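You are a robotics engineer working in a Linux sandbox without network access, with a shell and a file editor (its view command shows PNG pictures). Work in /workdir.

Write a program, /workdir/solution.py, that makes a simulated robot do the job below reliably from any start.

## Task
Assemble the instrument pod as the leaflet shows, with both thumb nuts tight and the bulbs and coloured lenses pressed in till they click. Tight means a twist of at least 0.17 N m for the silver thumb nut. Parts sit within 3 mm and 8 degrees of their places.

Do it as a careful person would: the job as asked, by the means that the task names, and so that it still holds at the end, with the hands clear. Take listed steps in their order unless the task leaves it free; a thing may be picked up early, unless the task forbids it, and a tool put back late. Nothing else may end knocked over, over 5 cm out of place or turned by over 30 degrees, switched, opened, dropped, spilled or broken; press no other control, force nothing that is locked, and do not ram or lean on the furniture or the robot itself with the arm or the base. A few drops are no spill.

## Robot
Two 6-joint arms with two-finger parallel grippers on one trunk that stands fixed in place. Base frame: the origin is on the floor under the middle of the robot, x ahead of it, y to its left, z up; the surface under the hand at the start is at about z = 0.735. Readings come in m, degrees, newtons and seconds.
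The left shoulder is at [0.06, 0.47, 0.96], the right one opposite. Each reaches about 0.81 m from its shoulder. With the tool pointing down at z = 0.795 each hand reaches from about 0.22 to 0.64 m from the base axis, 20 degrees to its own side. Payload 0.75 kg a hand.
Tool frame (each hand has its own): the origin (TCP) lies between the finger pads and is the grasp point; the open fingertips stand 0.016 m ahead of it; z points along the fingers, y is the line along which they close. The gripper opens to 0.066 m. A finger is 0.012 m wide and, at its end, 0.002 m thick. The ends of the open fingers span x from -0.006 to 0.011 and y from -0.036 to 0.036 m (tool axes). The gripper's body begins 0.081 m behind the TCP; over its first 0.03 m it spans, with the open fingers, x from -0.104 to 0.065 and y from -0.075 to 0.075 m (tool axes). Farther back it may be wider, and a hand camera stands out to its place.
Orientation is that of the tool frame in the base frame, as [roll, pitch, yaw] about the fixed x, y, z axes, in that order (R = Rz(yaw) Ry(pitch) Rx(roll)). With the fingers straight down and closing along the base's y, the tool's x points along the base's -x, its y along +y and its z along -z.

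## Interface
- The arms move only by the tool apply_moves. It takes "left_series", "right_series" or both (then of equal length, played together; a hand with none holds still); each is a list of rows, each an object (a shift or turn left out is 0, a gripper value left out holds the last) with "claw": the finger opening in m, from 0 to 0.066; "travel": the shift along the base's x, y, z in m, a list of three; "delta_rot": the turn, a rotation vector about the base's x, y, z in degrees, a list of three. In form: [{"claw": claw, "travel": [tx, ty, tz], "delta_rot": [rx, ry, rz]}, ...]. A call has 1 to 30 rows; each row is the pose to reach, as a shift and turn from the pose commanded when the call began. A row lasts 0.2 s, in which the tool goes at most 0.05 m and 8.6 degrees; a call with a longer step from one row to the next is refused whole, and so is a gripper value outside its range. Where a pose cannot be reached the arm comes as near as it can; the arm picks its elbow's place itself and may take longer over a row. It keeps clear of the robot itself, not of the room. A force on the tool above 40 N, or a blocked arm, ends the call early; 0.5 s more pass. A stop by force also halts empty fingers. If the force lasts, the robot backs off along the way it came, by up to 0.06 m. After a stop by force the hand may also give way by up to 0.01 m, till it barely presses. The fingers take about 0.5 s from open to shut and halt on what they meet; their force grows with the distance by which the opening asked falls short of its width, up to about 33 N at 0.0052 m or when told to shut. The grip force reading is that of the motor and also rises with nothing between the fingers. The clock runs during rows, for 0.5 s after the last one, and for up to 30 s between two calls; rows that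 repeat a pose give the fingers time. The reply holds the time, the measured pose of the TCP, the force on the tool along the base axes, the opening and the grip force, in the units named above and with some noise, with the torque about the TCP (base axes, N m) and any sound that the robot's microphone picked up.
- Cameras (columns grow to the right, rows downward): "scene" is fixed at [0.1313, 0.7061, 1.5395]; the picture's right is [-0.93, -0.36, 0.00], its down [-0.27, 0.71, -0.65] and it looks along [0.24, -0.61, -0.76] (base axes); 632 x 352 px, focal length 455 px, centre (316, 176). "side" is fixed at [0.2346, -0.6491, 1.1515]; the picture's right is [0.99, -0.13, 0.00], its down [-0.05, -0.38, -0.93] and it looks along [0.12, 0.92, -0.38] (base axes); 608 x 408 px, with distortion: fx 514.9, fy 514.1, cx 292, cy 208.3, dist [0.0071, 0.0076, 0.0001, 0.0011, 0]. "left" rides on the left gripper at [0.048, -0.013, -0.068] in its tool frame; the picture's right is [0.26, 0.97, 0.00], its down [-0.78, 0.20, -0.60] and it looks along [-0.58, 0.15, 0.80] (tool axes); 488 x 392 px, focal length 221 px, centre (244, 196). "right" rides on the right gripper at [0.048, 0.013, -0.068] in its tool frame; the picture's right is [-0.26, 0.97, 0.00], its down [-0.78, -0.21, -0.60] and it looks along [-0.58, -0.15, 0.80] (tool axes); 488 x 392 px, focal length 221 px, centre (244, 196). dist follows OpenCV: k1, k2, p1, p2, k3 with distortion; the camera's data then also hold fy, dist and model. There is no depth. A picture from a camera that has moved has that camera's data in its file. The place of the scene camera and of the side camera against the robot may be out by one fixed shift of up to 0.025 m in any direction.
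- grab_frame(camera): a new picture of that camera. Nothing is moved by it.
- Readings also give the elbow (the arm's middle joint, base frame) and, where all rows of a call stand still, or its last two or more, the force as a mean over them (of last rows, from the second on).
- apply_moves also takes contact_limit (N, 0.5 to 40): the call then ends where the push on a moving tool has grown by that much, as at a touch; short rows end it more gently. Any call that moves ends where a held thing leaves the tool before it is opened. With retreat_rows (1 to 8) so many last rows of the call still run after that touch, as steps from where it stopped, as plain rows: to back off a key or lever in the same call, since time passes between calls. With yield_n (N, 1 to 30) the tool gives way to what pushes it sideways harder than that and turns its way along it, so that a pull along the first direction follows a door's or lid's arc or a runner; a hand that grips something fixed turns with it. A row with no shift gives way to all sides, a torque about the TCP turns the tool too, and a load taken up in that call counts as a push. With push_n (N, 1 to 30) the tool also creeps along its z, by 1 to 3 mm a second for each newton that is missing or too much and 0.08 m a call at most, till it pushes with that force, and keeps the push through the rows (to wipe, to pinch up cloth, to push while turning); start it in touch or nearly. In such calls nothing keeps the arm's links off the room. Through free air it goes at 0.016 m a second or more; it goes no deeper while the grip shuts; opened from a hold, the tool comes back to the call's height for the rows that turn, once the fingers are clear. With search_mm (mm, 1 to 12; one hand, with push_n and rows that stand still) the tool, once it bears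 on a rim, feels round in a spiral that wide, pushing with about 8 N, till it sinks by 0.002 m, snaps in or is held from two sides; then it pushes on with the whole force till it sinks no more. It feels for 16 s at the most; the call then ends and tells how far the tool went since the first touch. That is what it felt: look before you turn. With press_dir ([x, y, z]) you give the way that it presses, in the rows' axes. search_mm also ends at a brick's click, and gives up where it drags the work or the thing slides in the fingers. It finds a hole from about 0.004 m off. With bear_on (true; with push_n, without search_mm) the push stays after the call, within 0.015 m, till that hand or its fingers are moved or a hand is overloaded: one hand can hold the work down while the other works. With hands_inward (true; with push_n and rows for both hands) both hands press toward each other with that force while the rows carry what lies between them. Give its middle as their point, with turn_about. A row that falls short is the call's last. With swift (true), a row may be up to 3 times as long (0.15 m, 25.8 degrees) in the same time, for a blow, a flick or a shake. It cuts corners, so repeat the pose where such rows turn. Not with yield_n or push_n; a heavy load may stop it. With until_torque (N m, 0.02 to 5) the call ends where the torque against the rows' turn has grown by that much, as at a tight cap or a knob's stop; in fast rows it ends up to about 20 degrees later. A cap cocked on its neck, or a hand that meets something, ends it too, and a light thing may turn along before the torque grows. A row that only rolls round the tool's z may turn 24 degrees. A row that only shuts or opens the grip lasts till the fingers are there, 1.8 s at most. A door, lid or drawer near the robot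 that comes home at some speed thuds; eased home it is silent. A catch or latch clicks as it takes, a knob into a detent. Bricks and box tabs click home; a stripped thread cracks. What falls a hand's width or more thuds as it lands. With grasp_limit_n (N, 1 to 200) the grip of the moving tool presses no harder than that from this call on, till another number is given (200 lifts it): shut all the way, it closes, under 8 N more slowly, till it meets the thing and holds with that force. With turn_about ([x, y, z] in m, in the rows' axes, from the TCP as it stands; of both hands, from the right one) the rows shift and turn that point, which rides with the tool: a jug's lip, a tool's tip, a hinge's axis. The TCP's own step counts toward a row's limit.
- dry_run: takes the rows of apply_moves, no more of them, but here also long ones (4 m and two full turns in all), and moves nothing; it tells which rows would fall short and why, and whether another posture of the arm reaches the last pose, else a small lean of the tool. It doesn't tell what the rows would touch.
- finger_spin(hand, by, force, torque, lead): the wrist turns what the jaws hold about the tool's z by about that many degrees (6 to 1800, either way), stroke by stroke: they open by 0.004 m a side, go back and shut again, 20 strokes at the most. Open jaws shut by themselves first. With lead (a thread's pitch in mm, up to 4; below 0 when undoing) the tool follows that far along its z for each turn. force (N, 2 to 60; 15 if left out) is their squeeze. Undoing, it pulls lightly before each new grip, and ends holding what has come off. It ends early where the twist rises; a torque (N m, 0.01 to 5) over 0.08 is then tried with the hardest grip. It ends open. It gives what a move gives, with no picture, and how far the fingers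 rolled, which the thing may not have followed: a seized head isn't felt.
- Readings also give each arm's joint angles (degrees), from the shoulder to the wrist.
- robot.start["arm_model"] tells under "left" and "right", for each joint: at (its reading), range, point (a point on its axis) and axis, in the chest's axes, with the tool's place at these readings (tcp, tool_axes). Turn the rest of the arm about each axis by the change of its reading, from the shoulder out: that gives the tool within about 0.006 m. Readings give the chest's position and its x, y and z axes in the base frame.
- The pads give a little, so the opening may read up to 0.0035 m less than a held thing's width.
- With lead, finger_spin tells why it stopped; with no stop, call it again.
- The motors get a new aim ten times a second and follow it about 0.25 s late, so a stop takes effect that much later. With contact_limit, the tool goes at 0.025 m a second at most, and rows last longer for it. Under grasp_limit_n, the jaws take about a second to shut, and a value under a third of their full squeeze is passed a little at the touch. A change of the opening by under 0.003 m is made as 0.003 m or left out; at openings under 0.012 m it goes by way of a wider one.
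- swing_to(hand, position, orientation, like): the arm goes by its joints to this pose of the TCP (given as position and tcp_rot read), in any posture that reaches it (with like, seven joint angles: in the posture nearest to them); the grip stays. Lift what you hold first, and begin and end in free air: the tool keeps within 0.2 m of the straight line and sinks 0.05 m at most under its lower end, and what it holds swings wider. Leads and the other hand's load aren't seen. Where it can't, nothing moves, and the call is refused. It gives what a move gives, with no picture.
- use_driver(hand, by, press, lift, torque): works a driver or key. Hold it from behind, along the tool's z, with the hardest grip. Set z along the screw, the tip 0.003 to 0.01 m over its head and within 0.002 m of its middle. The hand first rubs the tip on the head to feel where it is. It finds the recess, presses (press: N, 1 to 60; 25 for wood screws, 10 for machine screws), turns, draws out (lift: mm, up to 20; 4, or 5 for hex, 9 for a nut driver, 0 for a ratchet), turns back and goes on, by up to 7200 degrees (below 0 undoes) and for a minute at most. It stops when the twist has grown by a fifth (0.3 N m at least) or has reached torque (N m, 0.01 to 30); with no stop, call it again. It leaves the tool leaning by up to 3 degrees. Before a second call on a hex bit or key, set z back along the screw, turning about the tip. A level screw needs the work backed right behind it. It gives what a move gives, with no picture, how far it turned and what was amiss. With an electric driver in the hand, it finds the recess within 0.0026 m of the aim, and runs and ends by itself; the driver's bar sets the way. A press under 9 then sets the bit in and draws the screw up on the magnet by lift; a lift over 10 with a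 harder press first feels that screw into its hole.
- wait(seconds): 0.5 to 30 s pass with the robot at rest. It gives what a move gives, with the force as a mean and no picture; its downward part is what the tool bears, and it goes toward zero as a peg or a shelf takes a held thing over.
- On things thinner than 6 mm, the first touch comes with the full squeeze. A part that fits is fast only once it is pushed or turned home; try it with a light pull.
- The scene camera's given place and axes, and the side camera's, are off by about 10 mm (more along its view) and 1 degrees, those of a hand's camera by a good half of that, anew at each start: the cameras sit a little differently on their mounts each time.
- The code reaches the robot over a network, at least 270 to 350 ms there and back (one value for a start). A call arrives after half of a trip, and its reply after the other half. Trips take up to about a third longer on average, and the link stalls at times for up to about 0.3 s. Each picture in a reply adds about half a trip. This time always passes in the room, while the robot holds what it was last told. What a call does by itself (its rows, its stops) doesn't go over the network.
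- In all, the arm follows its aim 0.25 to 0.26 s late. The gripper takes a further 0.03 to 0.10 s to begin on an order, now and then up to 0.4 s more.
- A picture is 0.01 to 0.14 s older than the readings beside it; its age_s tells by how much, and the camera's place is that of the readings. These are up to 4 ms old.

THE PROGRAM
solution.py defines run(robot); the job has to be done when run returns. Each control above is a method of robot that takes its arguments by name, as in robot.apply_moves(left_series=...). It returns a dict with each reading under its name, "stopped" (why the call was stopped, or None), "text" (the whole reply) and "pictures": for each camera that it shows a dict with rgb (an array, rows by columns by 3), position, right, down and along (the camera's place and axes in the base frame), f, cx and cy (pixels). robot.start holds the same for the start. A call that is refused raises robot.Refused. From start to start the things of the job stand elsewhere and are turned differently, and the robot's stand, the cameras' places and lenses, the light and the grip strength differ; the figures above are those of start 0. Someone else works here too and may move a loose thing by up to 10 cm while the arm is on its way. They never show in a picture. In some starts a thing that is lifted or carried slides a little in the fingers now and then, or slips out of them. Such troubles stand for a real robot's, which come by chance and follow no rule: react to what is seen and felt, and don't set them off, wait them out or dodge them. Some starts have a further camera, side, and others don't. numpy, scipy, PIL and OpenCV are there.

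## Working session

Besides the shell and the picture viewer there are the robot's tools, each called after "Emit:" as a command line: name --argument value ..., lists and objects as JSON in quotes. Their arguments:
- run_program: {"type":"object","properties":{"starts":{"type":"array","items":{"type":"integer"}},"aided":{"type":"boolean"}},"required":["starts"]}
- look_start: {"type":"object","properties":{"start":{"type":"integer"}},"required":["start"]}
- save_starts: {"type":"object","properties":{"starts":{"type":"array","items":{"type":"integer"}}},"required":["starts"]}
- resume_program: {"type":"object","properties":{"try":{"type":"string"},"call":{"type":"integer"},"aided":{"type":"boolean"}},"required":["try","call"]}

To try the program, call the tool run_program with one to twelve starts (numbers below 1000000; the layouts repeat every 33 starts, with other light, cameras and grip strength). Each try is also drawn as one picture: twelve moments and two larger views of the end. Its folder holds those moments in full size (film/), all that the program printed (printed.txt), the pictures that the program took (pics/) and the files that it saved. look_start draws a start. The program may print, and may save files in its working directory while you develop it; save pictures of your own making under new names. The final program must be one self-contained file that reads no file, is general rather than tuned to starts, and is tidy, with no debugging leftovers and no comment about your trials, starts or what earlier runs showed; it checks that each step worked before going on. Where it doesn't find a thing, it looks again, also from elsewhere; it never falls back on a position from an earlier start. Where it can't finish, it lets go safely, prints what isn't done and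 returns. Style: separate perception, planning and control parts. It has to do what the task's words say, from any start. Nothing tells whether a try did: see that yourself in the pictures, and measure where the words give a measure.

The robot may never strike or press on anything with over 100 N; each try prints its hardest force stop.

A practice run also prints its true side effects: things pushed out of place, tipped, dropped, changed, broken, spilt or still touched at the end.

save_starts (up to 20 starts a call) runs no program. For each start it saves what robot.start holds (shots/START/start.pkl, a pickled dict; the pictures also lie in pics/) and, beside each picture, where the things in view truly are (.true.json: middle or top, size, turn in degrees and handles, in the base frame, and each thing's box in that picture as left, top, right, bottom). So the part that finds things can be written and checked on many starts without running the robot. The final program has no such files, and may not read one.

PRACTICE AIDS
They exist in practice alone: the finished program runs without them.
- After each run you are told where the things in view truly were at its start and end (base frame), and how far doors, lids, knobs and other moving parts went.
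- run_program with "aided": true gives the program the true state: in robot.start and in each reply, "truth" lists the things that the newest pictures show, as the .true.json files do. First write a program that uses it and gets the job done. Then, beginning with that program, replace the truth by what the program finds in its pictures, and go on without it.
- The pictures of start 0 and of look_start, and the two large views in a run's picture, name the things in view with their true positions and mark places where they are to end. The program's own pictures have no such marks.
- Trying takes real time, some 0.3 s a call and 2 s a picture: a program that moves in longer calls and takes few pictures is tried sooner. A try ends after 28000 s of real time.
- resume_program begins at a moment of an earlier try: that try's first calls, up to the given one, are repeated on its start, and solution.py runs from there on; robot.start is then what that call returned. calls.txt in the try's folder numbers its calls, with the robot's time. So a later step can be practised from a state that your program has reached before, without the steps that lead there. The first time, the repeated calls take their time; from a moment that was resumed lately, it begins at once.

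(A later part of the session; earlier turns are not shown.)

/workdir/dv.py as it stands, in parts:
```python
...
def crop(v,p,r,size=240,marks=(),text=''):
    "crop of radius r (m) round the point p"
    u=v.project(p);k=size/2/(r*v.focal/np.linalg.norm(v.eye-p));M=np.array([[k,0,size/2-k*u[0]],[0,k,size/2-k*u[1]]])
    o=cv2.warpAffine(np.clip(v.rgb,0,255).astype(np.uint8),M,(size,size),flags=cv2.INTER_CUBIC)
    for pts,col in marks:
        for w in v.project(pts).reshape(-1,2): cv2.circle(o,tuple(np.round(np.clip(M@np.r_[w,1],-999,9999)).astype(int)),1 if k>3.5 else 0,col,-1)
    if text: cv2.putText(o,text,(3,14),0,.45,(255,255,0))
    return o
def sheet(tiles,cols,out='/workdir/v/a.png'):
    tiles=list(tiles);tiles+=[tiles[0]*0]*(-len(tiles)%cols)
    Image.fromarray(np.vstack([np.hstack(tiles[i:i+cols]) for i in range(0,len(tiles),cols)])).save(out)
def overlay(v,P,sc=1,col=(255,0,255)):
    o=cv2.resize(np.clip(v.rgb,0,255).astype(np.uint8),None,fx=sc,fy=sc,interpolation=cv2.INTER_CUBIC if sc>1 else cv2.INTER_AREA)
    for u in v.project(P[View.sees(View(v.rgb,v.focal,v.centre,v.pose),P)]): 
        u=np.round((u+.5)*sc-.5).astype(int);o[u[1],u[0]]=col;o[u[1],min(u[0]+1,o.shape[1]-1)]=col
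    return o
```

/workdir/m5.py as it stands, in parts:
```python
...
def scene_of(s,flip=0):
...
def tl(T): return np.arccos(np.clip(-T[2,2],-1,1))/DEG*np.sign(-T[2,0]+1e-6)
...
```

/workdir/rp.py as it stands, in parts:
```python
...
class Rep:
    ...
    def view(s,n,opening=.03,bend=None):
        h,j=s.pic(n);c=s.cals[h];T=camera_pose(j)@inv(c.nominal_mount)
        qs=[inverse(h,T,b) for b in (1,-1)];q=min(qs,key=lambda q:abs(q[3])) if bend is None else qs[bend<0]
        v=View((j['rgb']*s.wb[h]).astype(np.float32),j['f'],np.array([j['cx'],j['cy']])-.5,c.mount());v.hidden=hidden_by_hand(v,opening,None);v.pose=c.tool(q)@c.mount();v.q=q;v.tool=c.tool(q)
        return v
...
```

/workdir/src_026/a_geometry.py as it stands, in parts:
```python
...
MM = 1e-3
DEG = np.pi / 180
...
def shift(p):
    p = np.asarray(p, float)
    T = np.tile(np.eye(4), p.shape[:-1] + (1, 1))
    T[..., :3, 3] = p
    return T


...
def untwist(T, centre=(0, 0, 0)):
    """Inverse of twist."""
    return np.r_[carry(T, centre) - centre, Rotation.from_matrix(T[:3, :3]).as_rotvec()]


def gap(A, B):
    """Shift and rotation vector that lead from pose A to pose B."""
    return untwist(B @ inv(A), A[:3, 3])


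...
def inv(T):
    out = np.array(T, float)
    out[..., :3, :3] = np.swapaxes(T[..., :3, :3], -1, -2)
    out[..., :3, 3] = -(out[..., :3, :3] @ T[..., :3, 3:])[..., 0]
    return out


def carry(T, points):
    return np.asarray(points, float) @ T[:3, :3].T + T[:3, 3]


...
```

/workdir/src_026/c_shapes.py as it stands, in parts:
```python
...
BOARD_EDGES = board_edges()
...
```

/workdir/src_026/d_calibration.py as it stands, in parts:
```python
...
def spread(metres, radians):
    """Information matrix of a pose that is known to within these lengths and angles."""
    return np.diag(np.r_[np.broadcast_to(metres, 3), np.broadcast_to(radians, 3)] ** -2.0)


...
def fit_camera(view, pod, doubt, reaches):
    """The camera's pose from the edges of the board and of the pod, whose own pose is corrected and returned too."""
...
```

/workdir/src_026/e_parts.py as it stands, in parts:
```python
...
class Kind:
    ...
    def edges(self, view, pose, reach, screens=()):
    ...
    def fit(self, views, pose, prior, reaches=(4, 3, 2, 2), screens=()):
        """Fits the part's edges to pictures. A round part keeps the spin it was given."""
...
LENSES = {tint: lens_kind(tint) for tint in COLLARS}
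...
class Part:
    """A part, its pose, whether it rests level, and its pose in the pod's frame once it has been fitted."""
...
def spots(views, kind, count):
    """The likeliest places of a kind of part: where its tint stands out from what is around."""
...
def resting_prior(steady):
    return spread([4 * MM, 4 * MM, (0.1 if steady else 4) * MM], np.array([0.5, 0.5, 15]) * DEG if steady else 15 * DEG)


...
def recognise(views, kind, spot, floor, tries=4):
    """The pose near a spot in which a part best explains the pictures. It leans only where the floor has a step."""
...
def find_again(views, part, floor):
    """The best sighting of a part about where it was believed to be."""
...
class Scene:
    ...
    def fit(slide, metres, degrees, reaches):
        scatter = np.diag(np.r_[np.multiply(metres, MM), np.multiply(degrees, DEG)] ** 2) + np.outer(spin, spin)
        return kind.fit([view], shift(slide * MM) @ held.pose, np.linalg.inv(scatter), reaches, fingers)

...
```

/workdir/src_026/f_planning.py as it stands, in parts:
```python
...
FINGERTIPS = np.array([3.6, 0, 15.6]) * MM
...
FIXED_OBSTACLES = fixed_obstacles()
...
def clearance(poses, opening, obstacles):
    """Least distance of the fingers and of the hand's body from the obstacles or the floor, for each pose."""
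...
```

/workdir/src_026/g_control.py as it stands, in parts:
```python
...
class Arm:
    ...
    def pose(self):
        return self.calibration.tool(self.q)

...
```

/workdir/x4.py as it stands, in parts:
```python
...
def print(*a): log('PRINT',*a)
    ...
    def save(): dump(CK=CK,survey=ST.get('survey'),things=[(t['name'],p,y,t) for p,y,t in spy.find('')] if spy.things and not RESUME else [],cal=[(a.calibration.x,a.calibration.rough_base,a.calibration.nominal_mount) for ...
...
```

```bash
cd /workdir; cat > m23.py <<'EOF'
from rp import *
tiles=[]
for run,a,b,c,op,guess in (('026_start162',1041,1045,1051,.024,None),('026_start164',1205,1207,1214,.024,None)):
    R=Rep(run);sc,_=scene_of(R.start);K=LENSES['red']
    print(run,[ (p.kind.name,(p.middle/MM).round(),p.pose[:3,2]) for p in sc.parts if p.kind is K])
    for bend in (None,):
        V=[R.view(n,op,bend) for n in (a,b,c)]
        print([(v.q/DEG).round() for v in V])
        sp=spots(V[:2],K,1)[0];floor=floor_height
        s=recognise(V[:2],K,sp,floor,6);p=Part(K,s.pose,s.steady)
        s=find_again(V[:2],p,floor);print('inspect',s.score,s.steady,carry(s.pose,K.middle)/MM,s.pose[:3,2])
        f1=K.fit([V[2]],s.pose,resting_prior(s.steady),(6,4,3,2,2));print('single',f1.share,untwist(f1.pose@inv(s.pose),carry(s.pose,K.middle))/U6)
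        f=K.fit(V,s.pose,resting_prior(s.steady));print('joint',f.share,untwist(f.pose@inv(s.pose),carry(s.pose,K.middle))/U6)
        f2=K.fit(V,s.pose,spread(4*MM,np.array([5,5,15])*DEG),(6,4,3,2,2));print('free',f2.share,untwist(f2.pose@inv(s.pose),carry(s.pose,K.middle))/U6)
        T=shift(-(0.012+.5*K.height)*Z)@V[2].tool;G=inv(s.pose)@T
        print('tool',tl(T),'roll',np.arcsin(T[2,1])/DEG,'tips in part',carry(G,FINGERTIPS)/MM,'z',G[:3,2],'y',G[:3,1],'tips world',carry(T,FINGERTIPS)/MM,'clear',clearance(T,op,FIXED_OBSTACLES).ravel()/MM)
        for v in V: tiles.append(crop(v,carry(s.pose,K.middle),.025,300,[(K.edges(v,f.pose,2).points,(0,255,0))]))
sheet(tiles,3)
EOF
python3 m23.py
```

```text
026_start162 [('red lens', array([195., -99.,  -4.]), array([0.5 , 0.87, 0.  ]))]
[array([38., 57., 45.,  1., 50., -1.]), array([ 29.,  63.,  36.,  29.,  60., -55.]), array([ 42.,  63.,  51., -35.,  30.,  47.])]
inspect 0.8495281441212753 True [194.88 -99.42  -3.78] [ 0.5   0.87 -0.  ]
single 0.8275862068965517 [-1.61  0.16 -0.01  0.03 -0.02 -1.37]
joint 0.8444444444444444 [-0.05  0.3  -0.27 -0.01  0.01  0.36]
free 0.8592592592592593 [ 0.56  0.61 -1.1   2.21 -1.29  1.11]
tool 44.71386999992484 roll 0.011879564108027462 tips in part [ 0.87 -0.5   9.14] z [ 0.71 -0.46  0.54] y [-0.    0.76  0.65] tips world [195.43 -99.47  -4.64] clear [1.69 5.17]
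026_start164 [('red lens', array([   4., -156.,    6.]), array([0.83, 0.56, 0.  ]))]
[array([28., 34., 84.,  3., 64., -4.]), array([ 17.,  27., 100.,  28.,  50., -86.]), array([ 12.,  34., 120., -65., -35.,  26.])]
inspect 0.9149518003773841 True [  62.14 -261.32    6.25] [-0.51 -0.86  0.  ]
single 0.8867924528301887 [-2.71 -0.98 -0.01 -0.11  0.06 -0.51]
joint 0.8872180451127819 [-0.02  0.03 -0.05  0.   -0.   -0.83]
free 0.6821705426356589 [-0.12  1.29 -1.91 -3.53  1.85 -6.62]
tool 52.421249254708066 roll -0.14550771412091829 tips in part [ 1.24 -0.73 12.36] z [ 0.61 -0.   -0.79] y [ 0. -1.  0.] tips world [  59.74 -263.92    5.02] clear [ 0.93 11.6 ]
```

View /workdir/v/a.png

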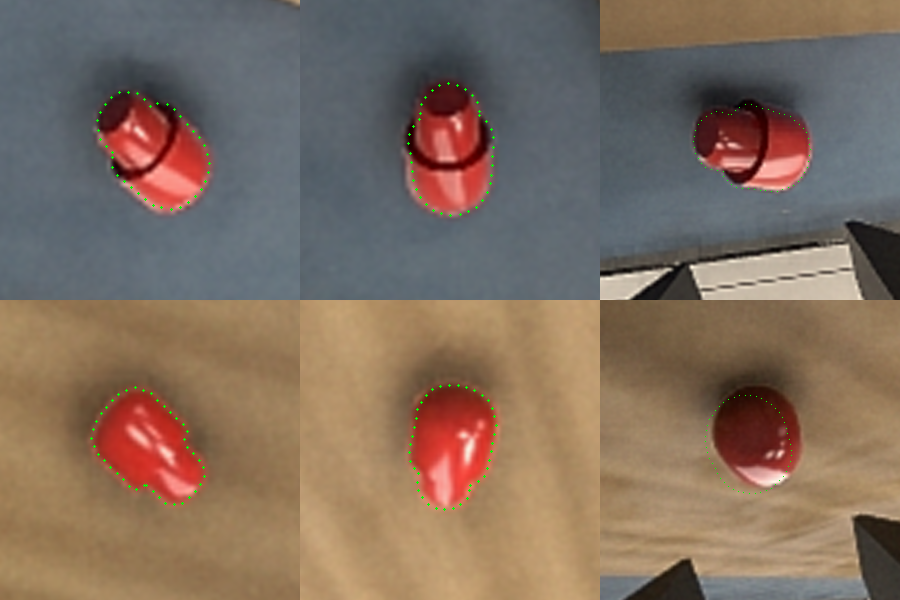

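```bash
cd /workdir; cat > m24.py <<'EOF'
from rp import *
tiles=[]
R=Rep('026_start164');K=LENSES['red'];op=.024
print(R.cals['right'].x[:3]/MM,R.cals['right'].x[3:16]/DEG)
V=[R.view(n,op) for n in (1205,1207)]
sp=spots(V,K,1)[0];s=recognise(V,K,sp,floor_height,6)
for v in V: f,_=fit_camera(v,shift([0,5,0]),MM,(10,7,5,3,2,2));print('cam',f.share,f.good,gap(v.pose,f.pose)/U6)
for bend in (1,-1):
    v=R.view(1214,op,bend);print(bend,(v.q/DEG).round())
    f1=K.fit([v],s.pose,resting_prior(True),(6,4,3,2,2));print('single',f1.share,f1.good,untwist(f1.pose@inv(s.pose),carry(s.pose,K.middle))/U6)
    f2=K.fit([v],s.pose,spread(6*MM,np.array([.5,.5,15])*DEG),(8,6,4,3,2,2));print('free',f2.share,f2.good,untwist(f2.pose@inv(s.pose),carry(s.pose,K.middle))/U6)
    for T in (s.pose,f1.pose,f2.pose): tiles.append(crop(v,carry(s.pose,K.middle),.025,400,[(K.edges(v,T,2).points,(0,255,0))]))
    Image.fromarray(overlay(v,BOARD_EDGES.points,2)).save(f'v/b{bend}.png')
sheet(tiles,3)
EOF
python3 m24.py; grep -n "" runs/026_start164/calls.txt | sed -n '1165,1190p'; ls runs/026_start164
```

```text
[-0.3  -4.58  0.49] [ 0.15 -0.44  0.49  0.59  0.03 -2.94 -2.7   3.94 -0.23 -0.04  0.4  -0.81  2.87]
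1165:1165 2081.9 s apply_moves
1166:1166 2083.7 s swing_to
1167:1167 2085.9 s apply_moves
1168:1168 2086.2 s grab_frame
1169:1169 2088.8 s apply_moves
1170:1170 2090.5 s apply_moves
1171:1171 2092.2 s apply_moves
1172:1172 2093.4 s apply_moves
1173:1173 2096.0 s apply_moves
1174:1174 2096.3 s grab_frame
1175:1175 2098.5 s swing_to
1176:1176 2098.8 s grab_frame
1177:1177 2101.4 s apply_moves
1178:1178 2103.6 s apply_moves
1179:1179 2104.8 s apply_moves
1180:1180 2107.4 s apply_moves
1181:1181 2109.2 s swing_to
1182:1182 2109.5 s grab_frame
1183:1183 2111.9 s swing_to
1184:1184 2112.2 s grab_frame
1185:1185 2114.1 s apply_moves
1186:1186 2115.2 s swing_to
1187:1187 2117.4 s swing_to
1188:1188 2119.7 s swing_to
1189:1189 2120.9 s swing_to
1190:1190 2123.1 s apply_moves
cal.pkl
calls.txt
film
film.png
pics
printed.txt
solution.pyTraceback (most recent call last):
  File "/workdir/m24.py", line 7, in <module>
    for v in V: f,_=fit_camera(v,shift([0,5,0]),MM,(10,7,5,3,2,2));print('cam',f.share,f.good,gap(v.pose,f.pose)/U6)
                    ~~~~~~~~~~^^^^^^^^^^^^^^^^^^^^^^^^^^^^^^^^^^^^
  File "/workdir/core.py", line 618, in fit_camera
    start, view = view.pose, View(**vars(view))
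                             ~~~~^^^^^^^^^^^^^^
TypeError: View.__init__() got an unexpected keyword argument 'q'
```

View /workdir/v/a.png

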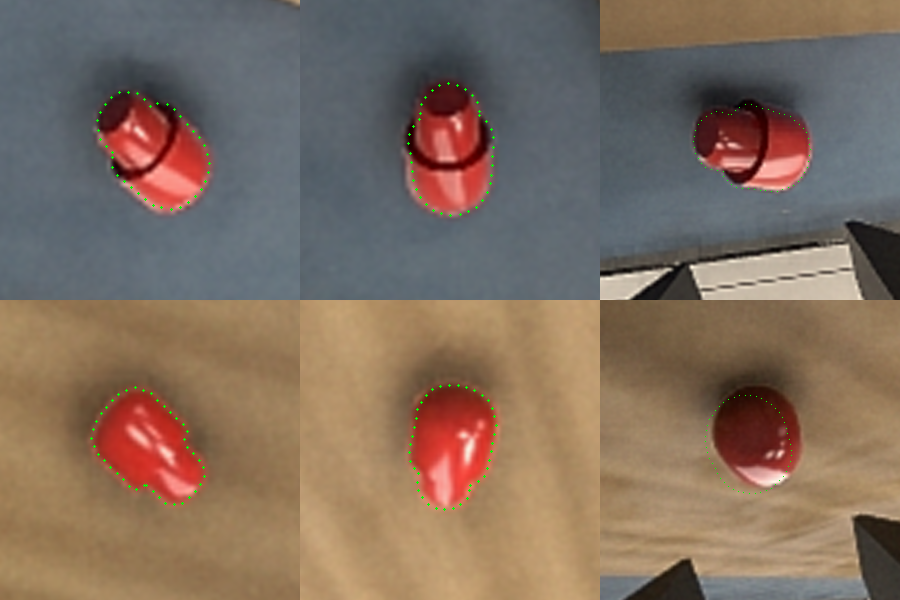

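```bash
cd /workdir; sed -i 's/;v.q=q;v.tool=c.tool(q)/;s.q=q;s.tool=c.tool(q)/' rp.py; sed -i 's/(v.q\/DEG)/(R.q\/DEG)/' m24.py; python3 m24.py
```

```text
[-0.3  -4.58  0.49] [ 0.15 -0.44  0.49  0.59  0.03 -2.94 -2.7   3.94 -0.23 -0.04  0.4  -0.81  2.87]
cam 1.0 18 [-0.15  0.18  1.23  0.01 -0.06 -0.02]
cam 0.971830985915493 69 [ 0.46  0.13  1.29 -0.11 -0.1   0.06]
1 [  12.   34.  120.  115.   35. -154.]
single 0.28 7 [ 4.42  4.61  0.01 -0.02  0.01 -7.3 ]
free 0.48 12 [ 7.21 10.91 -2.34 -0.05  0.03 -4.39]
-1 [ 12.  34. 120. -65. -35.  26.]
single 0.8867924528301887 47 [-2.71 -0.99 -0.01 -0.11  0.06 -0.61]
free 0.8653846153846154 45 [-2.27 -0.1  -0.49 -0.1   0.06  1.77]
```

View /workdir/v/a.png

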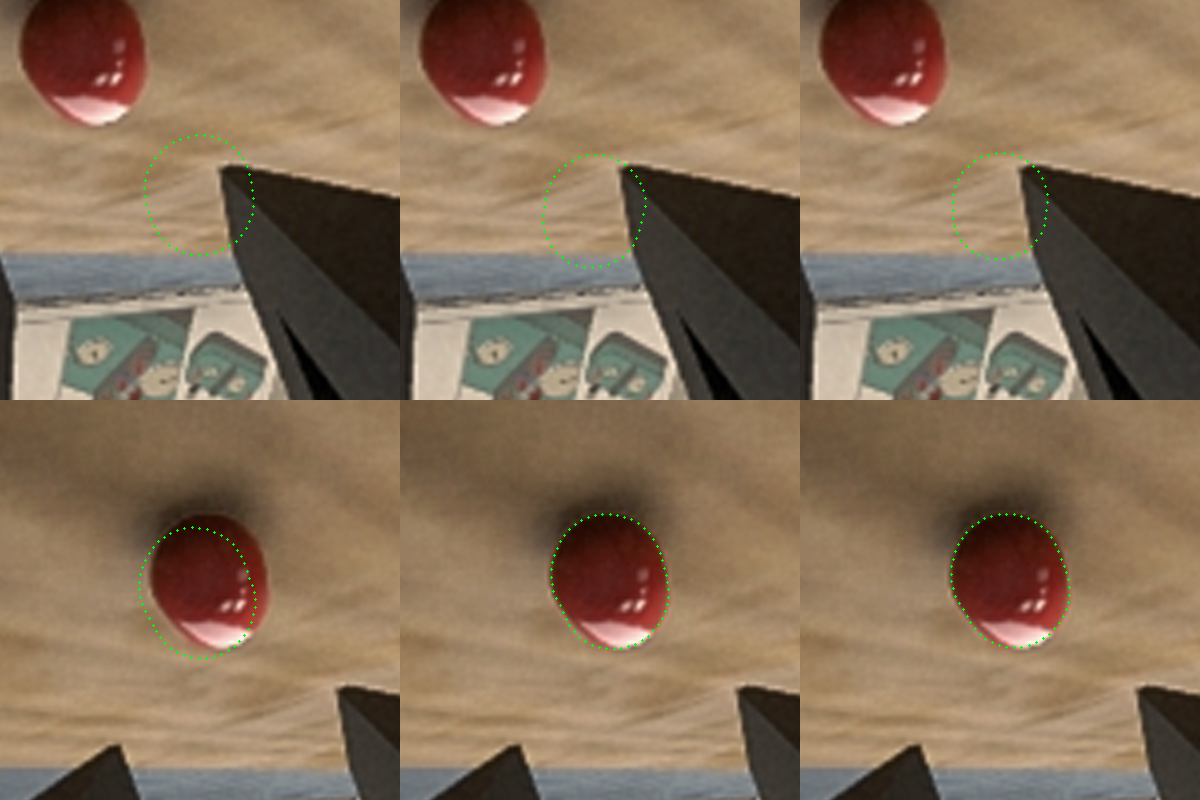

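```bash
cd /workdir; cat > m25.py <<'EOF'
from rp import *
K=LENSES['red']
for run,ns in (('026_start164',(1222,1226,1228,1231,1233,1235)),('026_start162',(1059,1061,1103,1108))):
    R=Rep(run)
    for n in ns:
        v=R.view(n,.024);sp=spots([v],K,1)
        if sp: s=recognise([v],K,sp[0],floor_height,4);print(run,n,'%.2f'%s.score,carry(s.pose,K.middle)/MM,s.pose[:3,2])
EOF
python3 m25.py; sed -n '1186,1215p' runs/026_start164/calls.txt | tr '\n' ';'; echo; grep -h "did not shut" runs/02[1346]_*/{log,printed}.txt 2>/dev/null | sed 's/^[0-9 .]*//' | sort | uniq -c; grep -l "did not shut" runs/02[1346]_*/{log,printed}.txt 2>/dev/null; grep -h PICK runs/02[13]_*/log.txt | wc -l;  grep -h PICK runs/02[13]_*/log.txt | grep MAKESHIFT
```

```text
026_start164 1222 0.83 [ 150.1  -192.63    6.29] [ 0.63 -0.78 -0.  ]
026_start164 1226 0.68 [ 148.92 -194.54    6.29] [ 0.97 -0.22 -0.  ]
026_start164 1231 0.90 [ 151.3  -192.36    6.29] [ 0.53 -0.85 -0.  ]
026_start164 1233 0.96 [ 151.03 -192.8     6.28] [ 0.59 -0.81  0.  ]
026_start164 1235 0.83 [ 150.93 -193.69    6.28] [ 0.58 -0.81  0.  ]
026_start162 1059 0.92 [ 244.3  -101.48   -1.11] [ 0.  0. -1.]
026_start162 1061 0.90 [ 243.13 -102.45   -1.11] [ 0. -0. -1.]
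026_start162 1103 0.91 [ 243.1  -102.26   -1.11] [ 0.  0. -1.]
026_start162 1108 0.93 [ 243.36 -101.5    -1.11] [ 0.  0. -1.]
1186 2115.2 s swing_to;1187 2117.4 s swing_to;1188 2119.7 s swing_to;1189 2120.9 s swing_to;1190 2123.1 s apply_moves;1191 2123.4 s grab_frame;1192 2126.0 s apply_moves;1193 2127.6 s apply_moves;1194 2128.8 s apply_moves;1195 2131.4 s apply_moves;1196 2131.7 s grab_frame;1197 2133.1 s swing_to;1198 2138.0 s apply_moves;1199 2140.1 s apply_moves;1200 2145.4 s apply_moves;1201 2146.6 s swing_to;1202 2146.9 s grab_frame;1203 2148.9 s apply_moves;1204 2149.2 s grab_frame;1205 2151.2 s apply_moves;1206 2152.8 s apply_moves;1207 2154.6 s apply_moves;1208 2156.9 s apply_moves;1209 2158.3 s apply_moves;1210 2159.9 s apply_moves;1211 2160.2 s grab_frame;1212 2162.3 s apply_moves;1213 2163.9 s apply_moves;1214 2165.6 s apply_moves;1215 2167.8 s apply_moves;
      2 Trying again: the fingers did not shut on the red lens as they should
      1 [1040 1874s]   FAILED in fit the fingers did not shut on the blue lens as they should
      1 [1040 1874s] PRINT Trying again: the fingers did not shut on the blue lens as they should
      1 [1057 1902s]   FAILED in fit the fingers did not shut on the blue lens as they should
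      1 [1057 1902s] PRINT Trying again: the fingers did not shut on the blue lens as they should
      1 [1094 1828s]   FAILED in fit the fingers did not shut on the blue lens as they should
      1 [1094 1828s] PRINT Trying again: the fingers did not shut on the blue lens as they should
      1 [838 1652s]   FAILED in fit the fingers did not shut on the blue lens as they should
      1 [838 1652s] PRINT Trying again: the fingers did not shut on the blue lens as they should
      1 [875 1753s]   FAILED in fit the fingers did not shut on the blue lens as they should
      1 [875 1753s] PRINT Trying again: the fingers did not shut on the blue lens as they should
runs/021_start41/log.txt
runs/023_start69/log.txt
runs/023_start71/log.txt
runs/026_start162/printed.txt
runs/026_start164/printed.txt
398
[804 1536s] PICK red lens right relay -35/-38 MAKESHIFT 1.7 w13 skew20 roll-14 cost 8.3 open 21/25
[194 346s] PICK bulb left relay 15/0 MAKESHIFT 0.8 w27 skew0 roll-0 cost 4.0 open 39/39
[177 312s] PICK bulb left relay -15/-15 MAKESHIFT 0.6 w12 skew0 roll0 cost 3.6 open 24/24
[827 1633s] PICK blue lens left relay -37/52 MAKESHIFT 2.2 w10 skew0 roll0 cost 6.3 open 22/22
[849 1689s] PICK blue lens right relay -37/52 MAKESHIFT 2.2 w10 skew0 roll0 cost 6.2 open 22/22
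[864 1735s] PICK blue lens left relay -37/52 MAKESHIFT 2.2 w10 skew0 roll0 cost 7.7 open 22/22
[886 1789s] PICK blue lens left relay 15/15 MAKESHIFT 1.3 w13 skew20 roll0 cost 3.6 open 25/25
[116 209s] PICK bulb right relay 15/0 MAKESHIFT 0.8 w27 skew0 roll0 cost 3.3 open 39/39
[153 277s] PICK bulb left relay 15/0 MAKESHIFT 0.8 w27 skew0 roll-0 cost 3.6 open 39/39
[185 318s] PICK bulb left relay 15/0 MAKESHIFT 0.8 w27 skew0 roll-0 cost 3.8 open 39/39
[145 259s] PICK bulb left relay 15/0 MAKESHIFT 0.8 w27 skew0 roll0 cost 3.7 open 45/39
[213 378s] PICK bulb left relay 15/0 MAKESHIFT 0.8 w27 skew0 roll-0 cost 3.8 open 39/39
[67 127s] PICK bulb left relay 22/23 MAKESHIFT 1.3 w12 skew20 roll-0 cost 4.7 open 24/24
[201 367s] PICK bulb left relay -30/-30 MAKESHIFT 1.3 w12 skew20 roll-0 cost 4.5 open 24/24
[75 132s] PICK bulb right relay 30/30 MAKESHIFT 1.3 w12 skew20 roll-0 cost 5.2 open 24/24
[211 367s] PICK bulb left relay 30/30 MAKESHIFT 1.9 w12 skew40 roll0 cost 6.1 open 30/24
[838 1657s] PICK blue lens left relay -37/52 MAKESHIFT 1.0 w13 skew0 roll0 cost 3.9 open 25/25
[939 1818s] PICK red lens right relay 45/45 MAKESHIFT 1.3 w13 skew20 roll-0 cost 6.9 open 25/25
[205 376s] PICK bulb left relay 8/8 MAKESHIFT 0.6 w12 skew0 roll-0 cost 3.7 open 24/24
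[866 1725s] PICK green lens right relay 45/45 MAKESHIFT 1.9 w13 skew40 roll-0 cost 4.6 open 25/25
[895 1778s] PICK green lens right relay 52/-38 MAKESHIFT 0.6 w13 skew0 roll-0 cost 3.3 open 25/25
[206 374s] PICK bulb left relay 15/0 MAKESHIFT 0.8 w27 skew0 roll-0 cost 4.0 open 39/39
[1043 1820s] PICK red lens right relay 23/30 MAKESHIFT 2.4 w13 skew40 roll11 cost 6.4 open 21/25
[1085 1812s] PICK blue lens left relay -37/52 MAKESHIFT 0.6 w13 skew0 roll-0 cost 3.6 open 25/25
[137 253s] PICK bulb left relay 0/0 MAKESHIFT 0.8 w27 skew0 roll-0 cost 3.5 open 39/39
[1025 1890s] PICK blue lens right relay 8/8 MAKESHIFT 0.6 w13 skew0 roll-0 cost 3.2 open 25/25
[106 185s] PICK bulb left relay -15/0 MAKESHIFT 1.3 w27 skew0 roll-0 cost 3.6 open 39/39
[168 300s] PICK bulb left relay -22/-23 MAKESHIFT 1.9 w12 skew40 roll0 cost 5.0 open 24/24
[1237 2061s] PICK red lens left relay -15/0 MAKESHIFT 0.8 w18 skew0 roll0 cost 3.0 open 30/30
[68 123s] PICK bulb left relay 0/0 MAKESHIFT 1.3 w27 skew0 roll0 cost 4.1 open 39/39
[1106 1947s] PICK red lens right relay -30/0 MAKESHIFT 0.8 w18 skew0 roll-0 cost 4.1 open 30/30
[368 612s] PICK thumb nut right relay 49/49 MAKESHIFT 0.6 w24 skew0 roll-0 cost 6.7 open 37/37
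```

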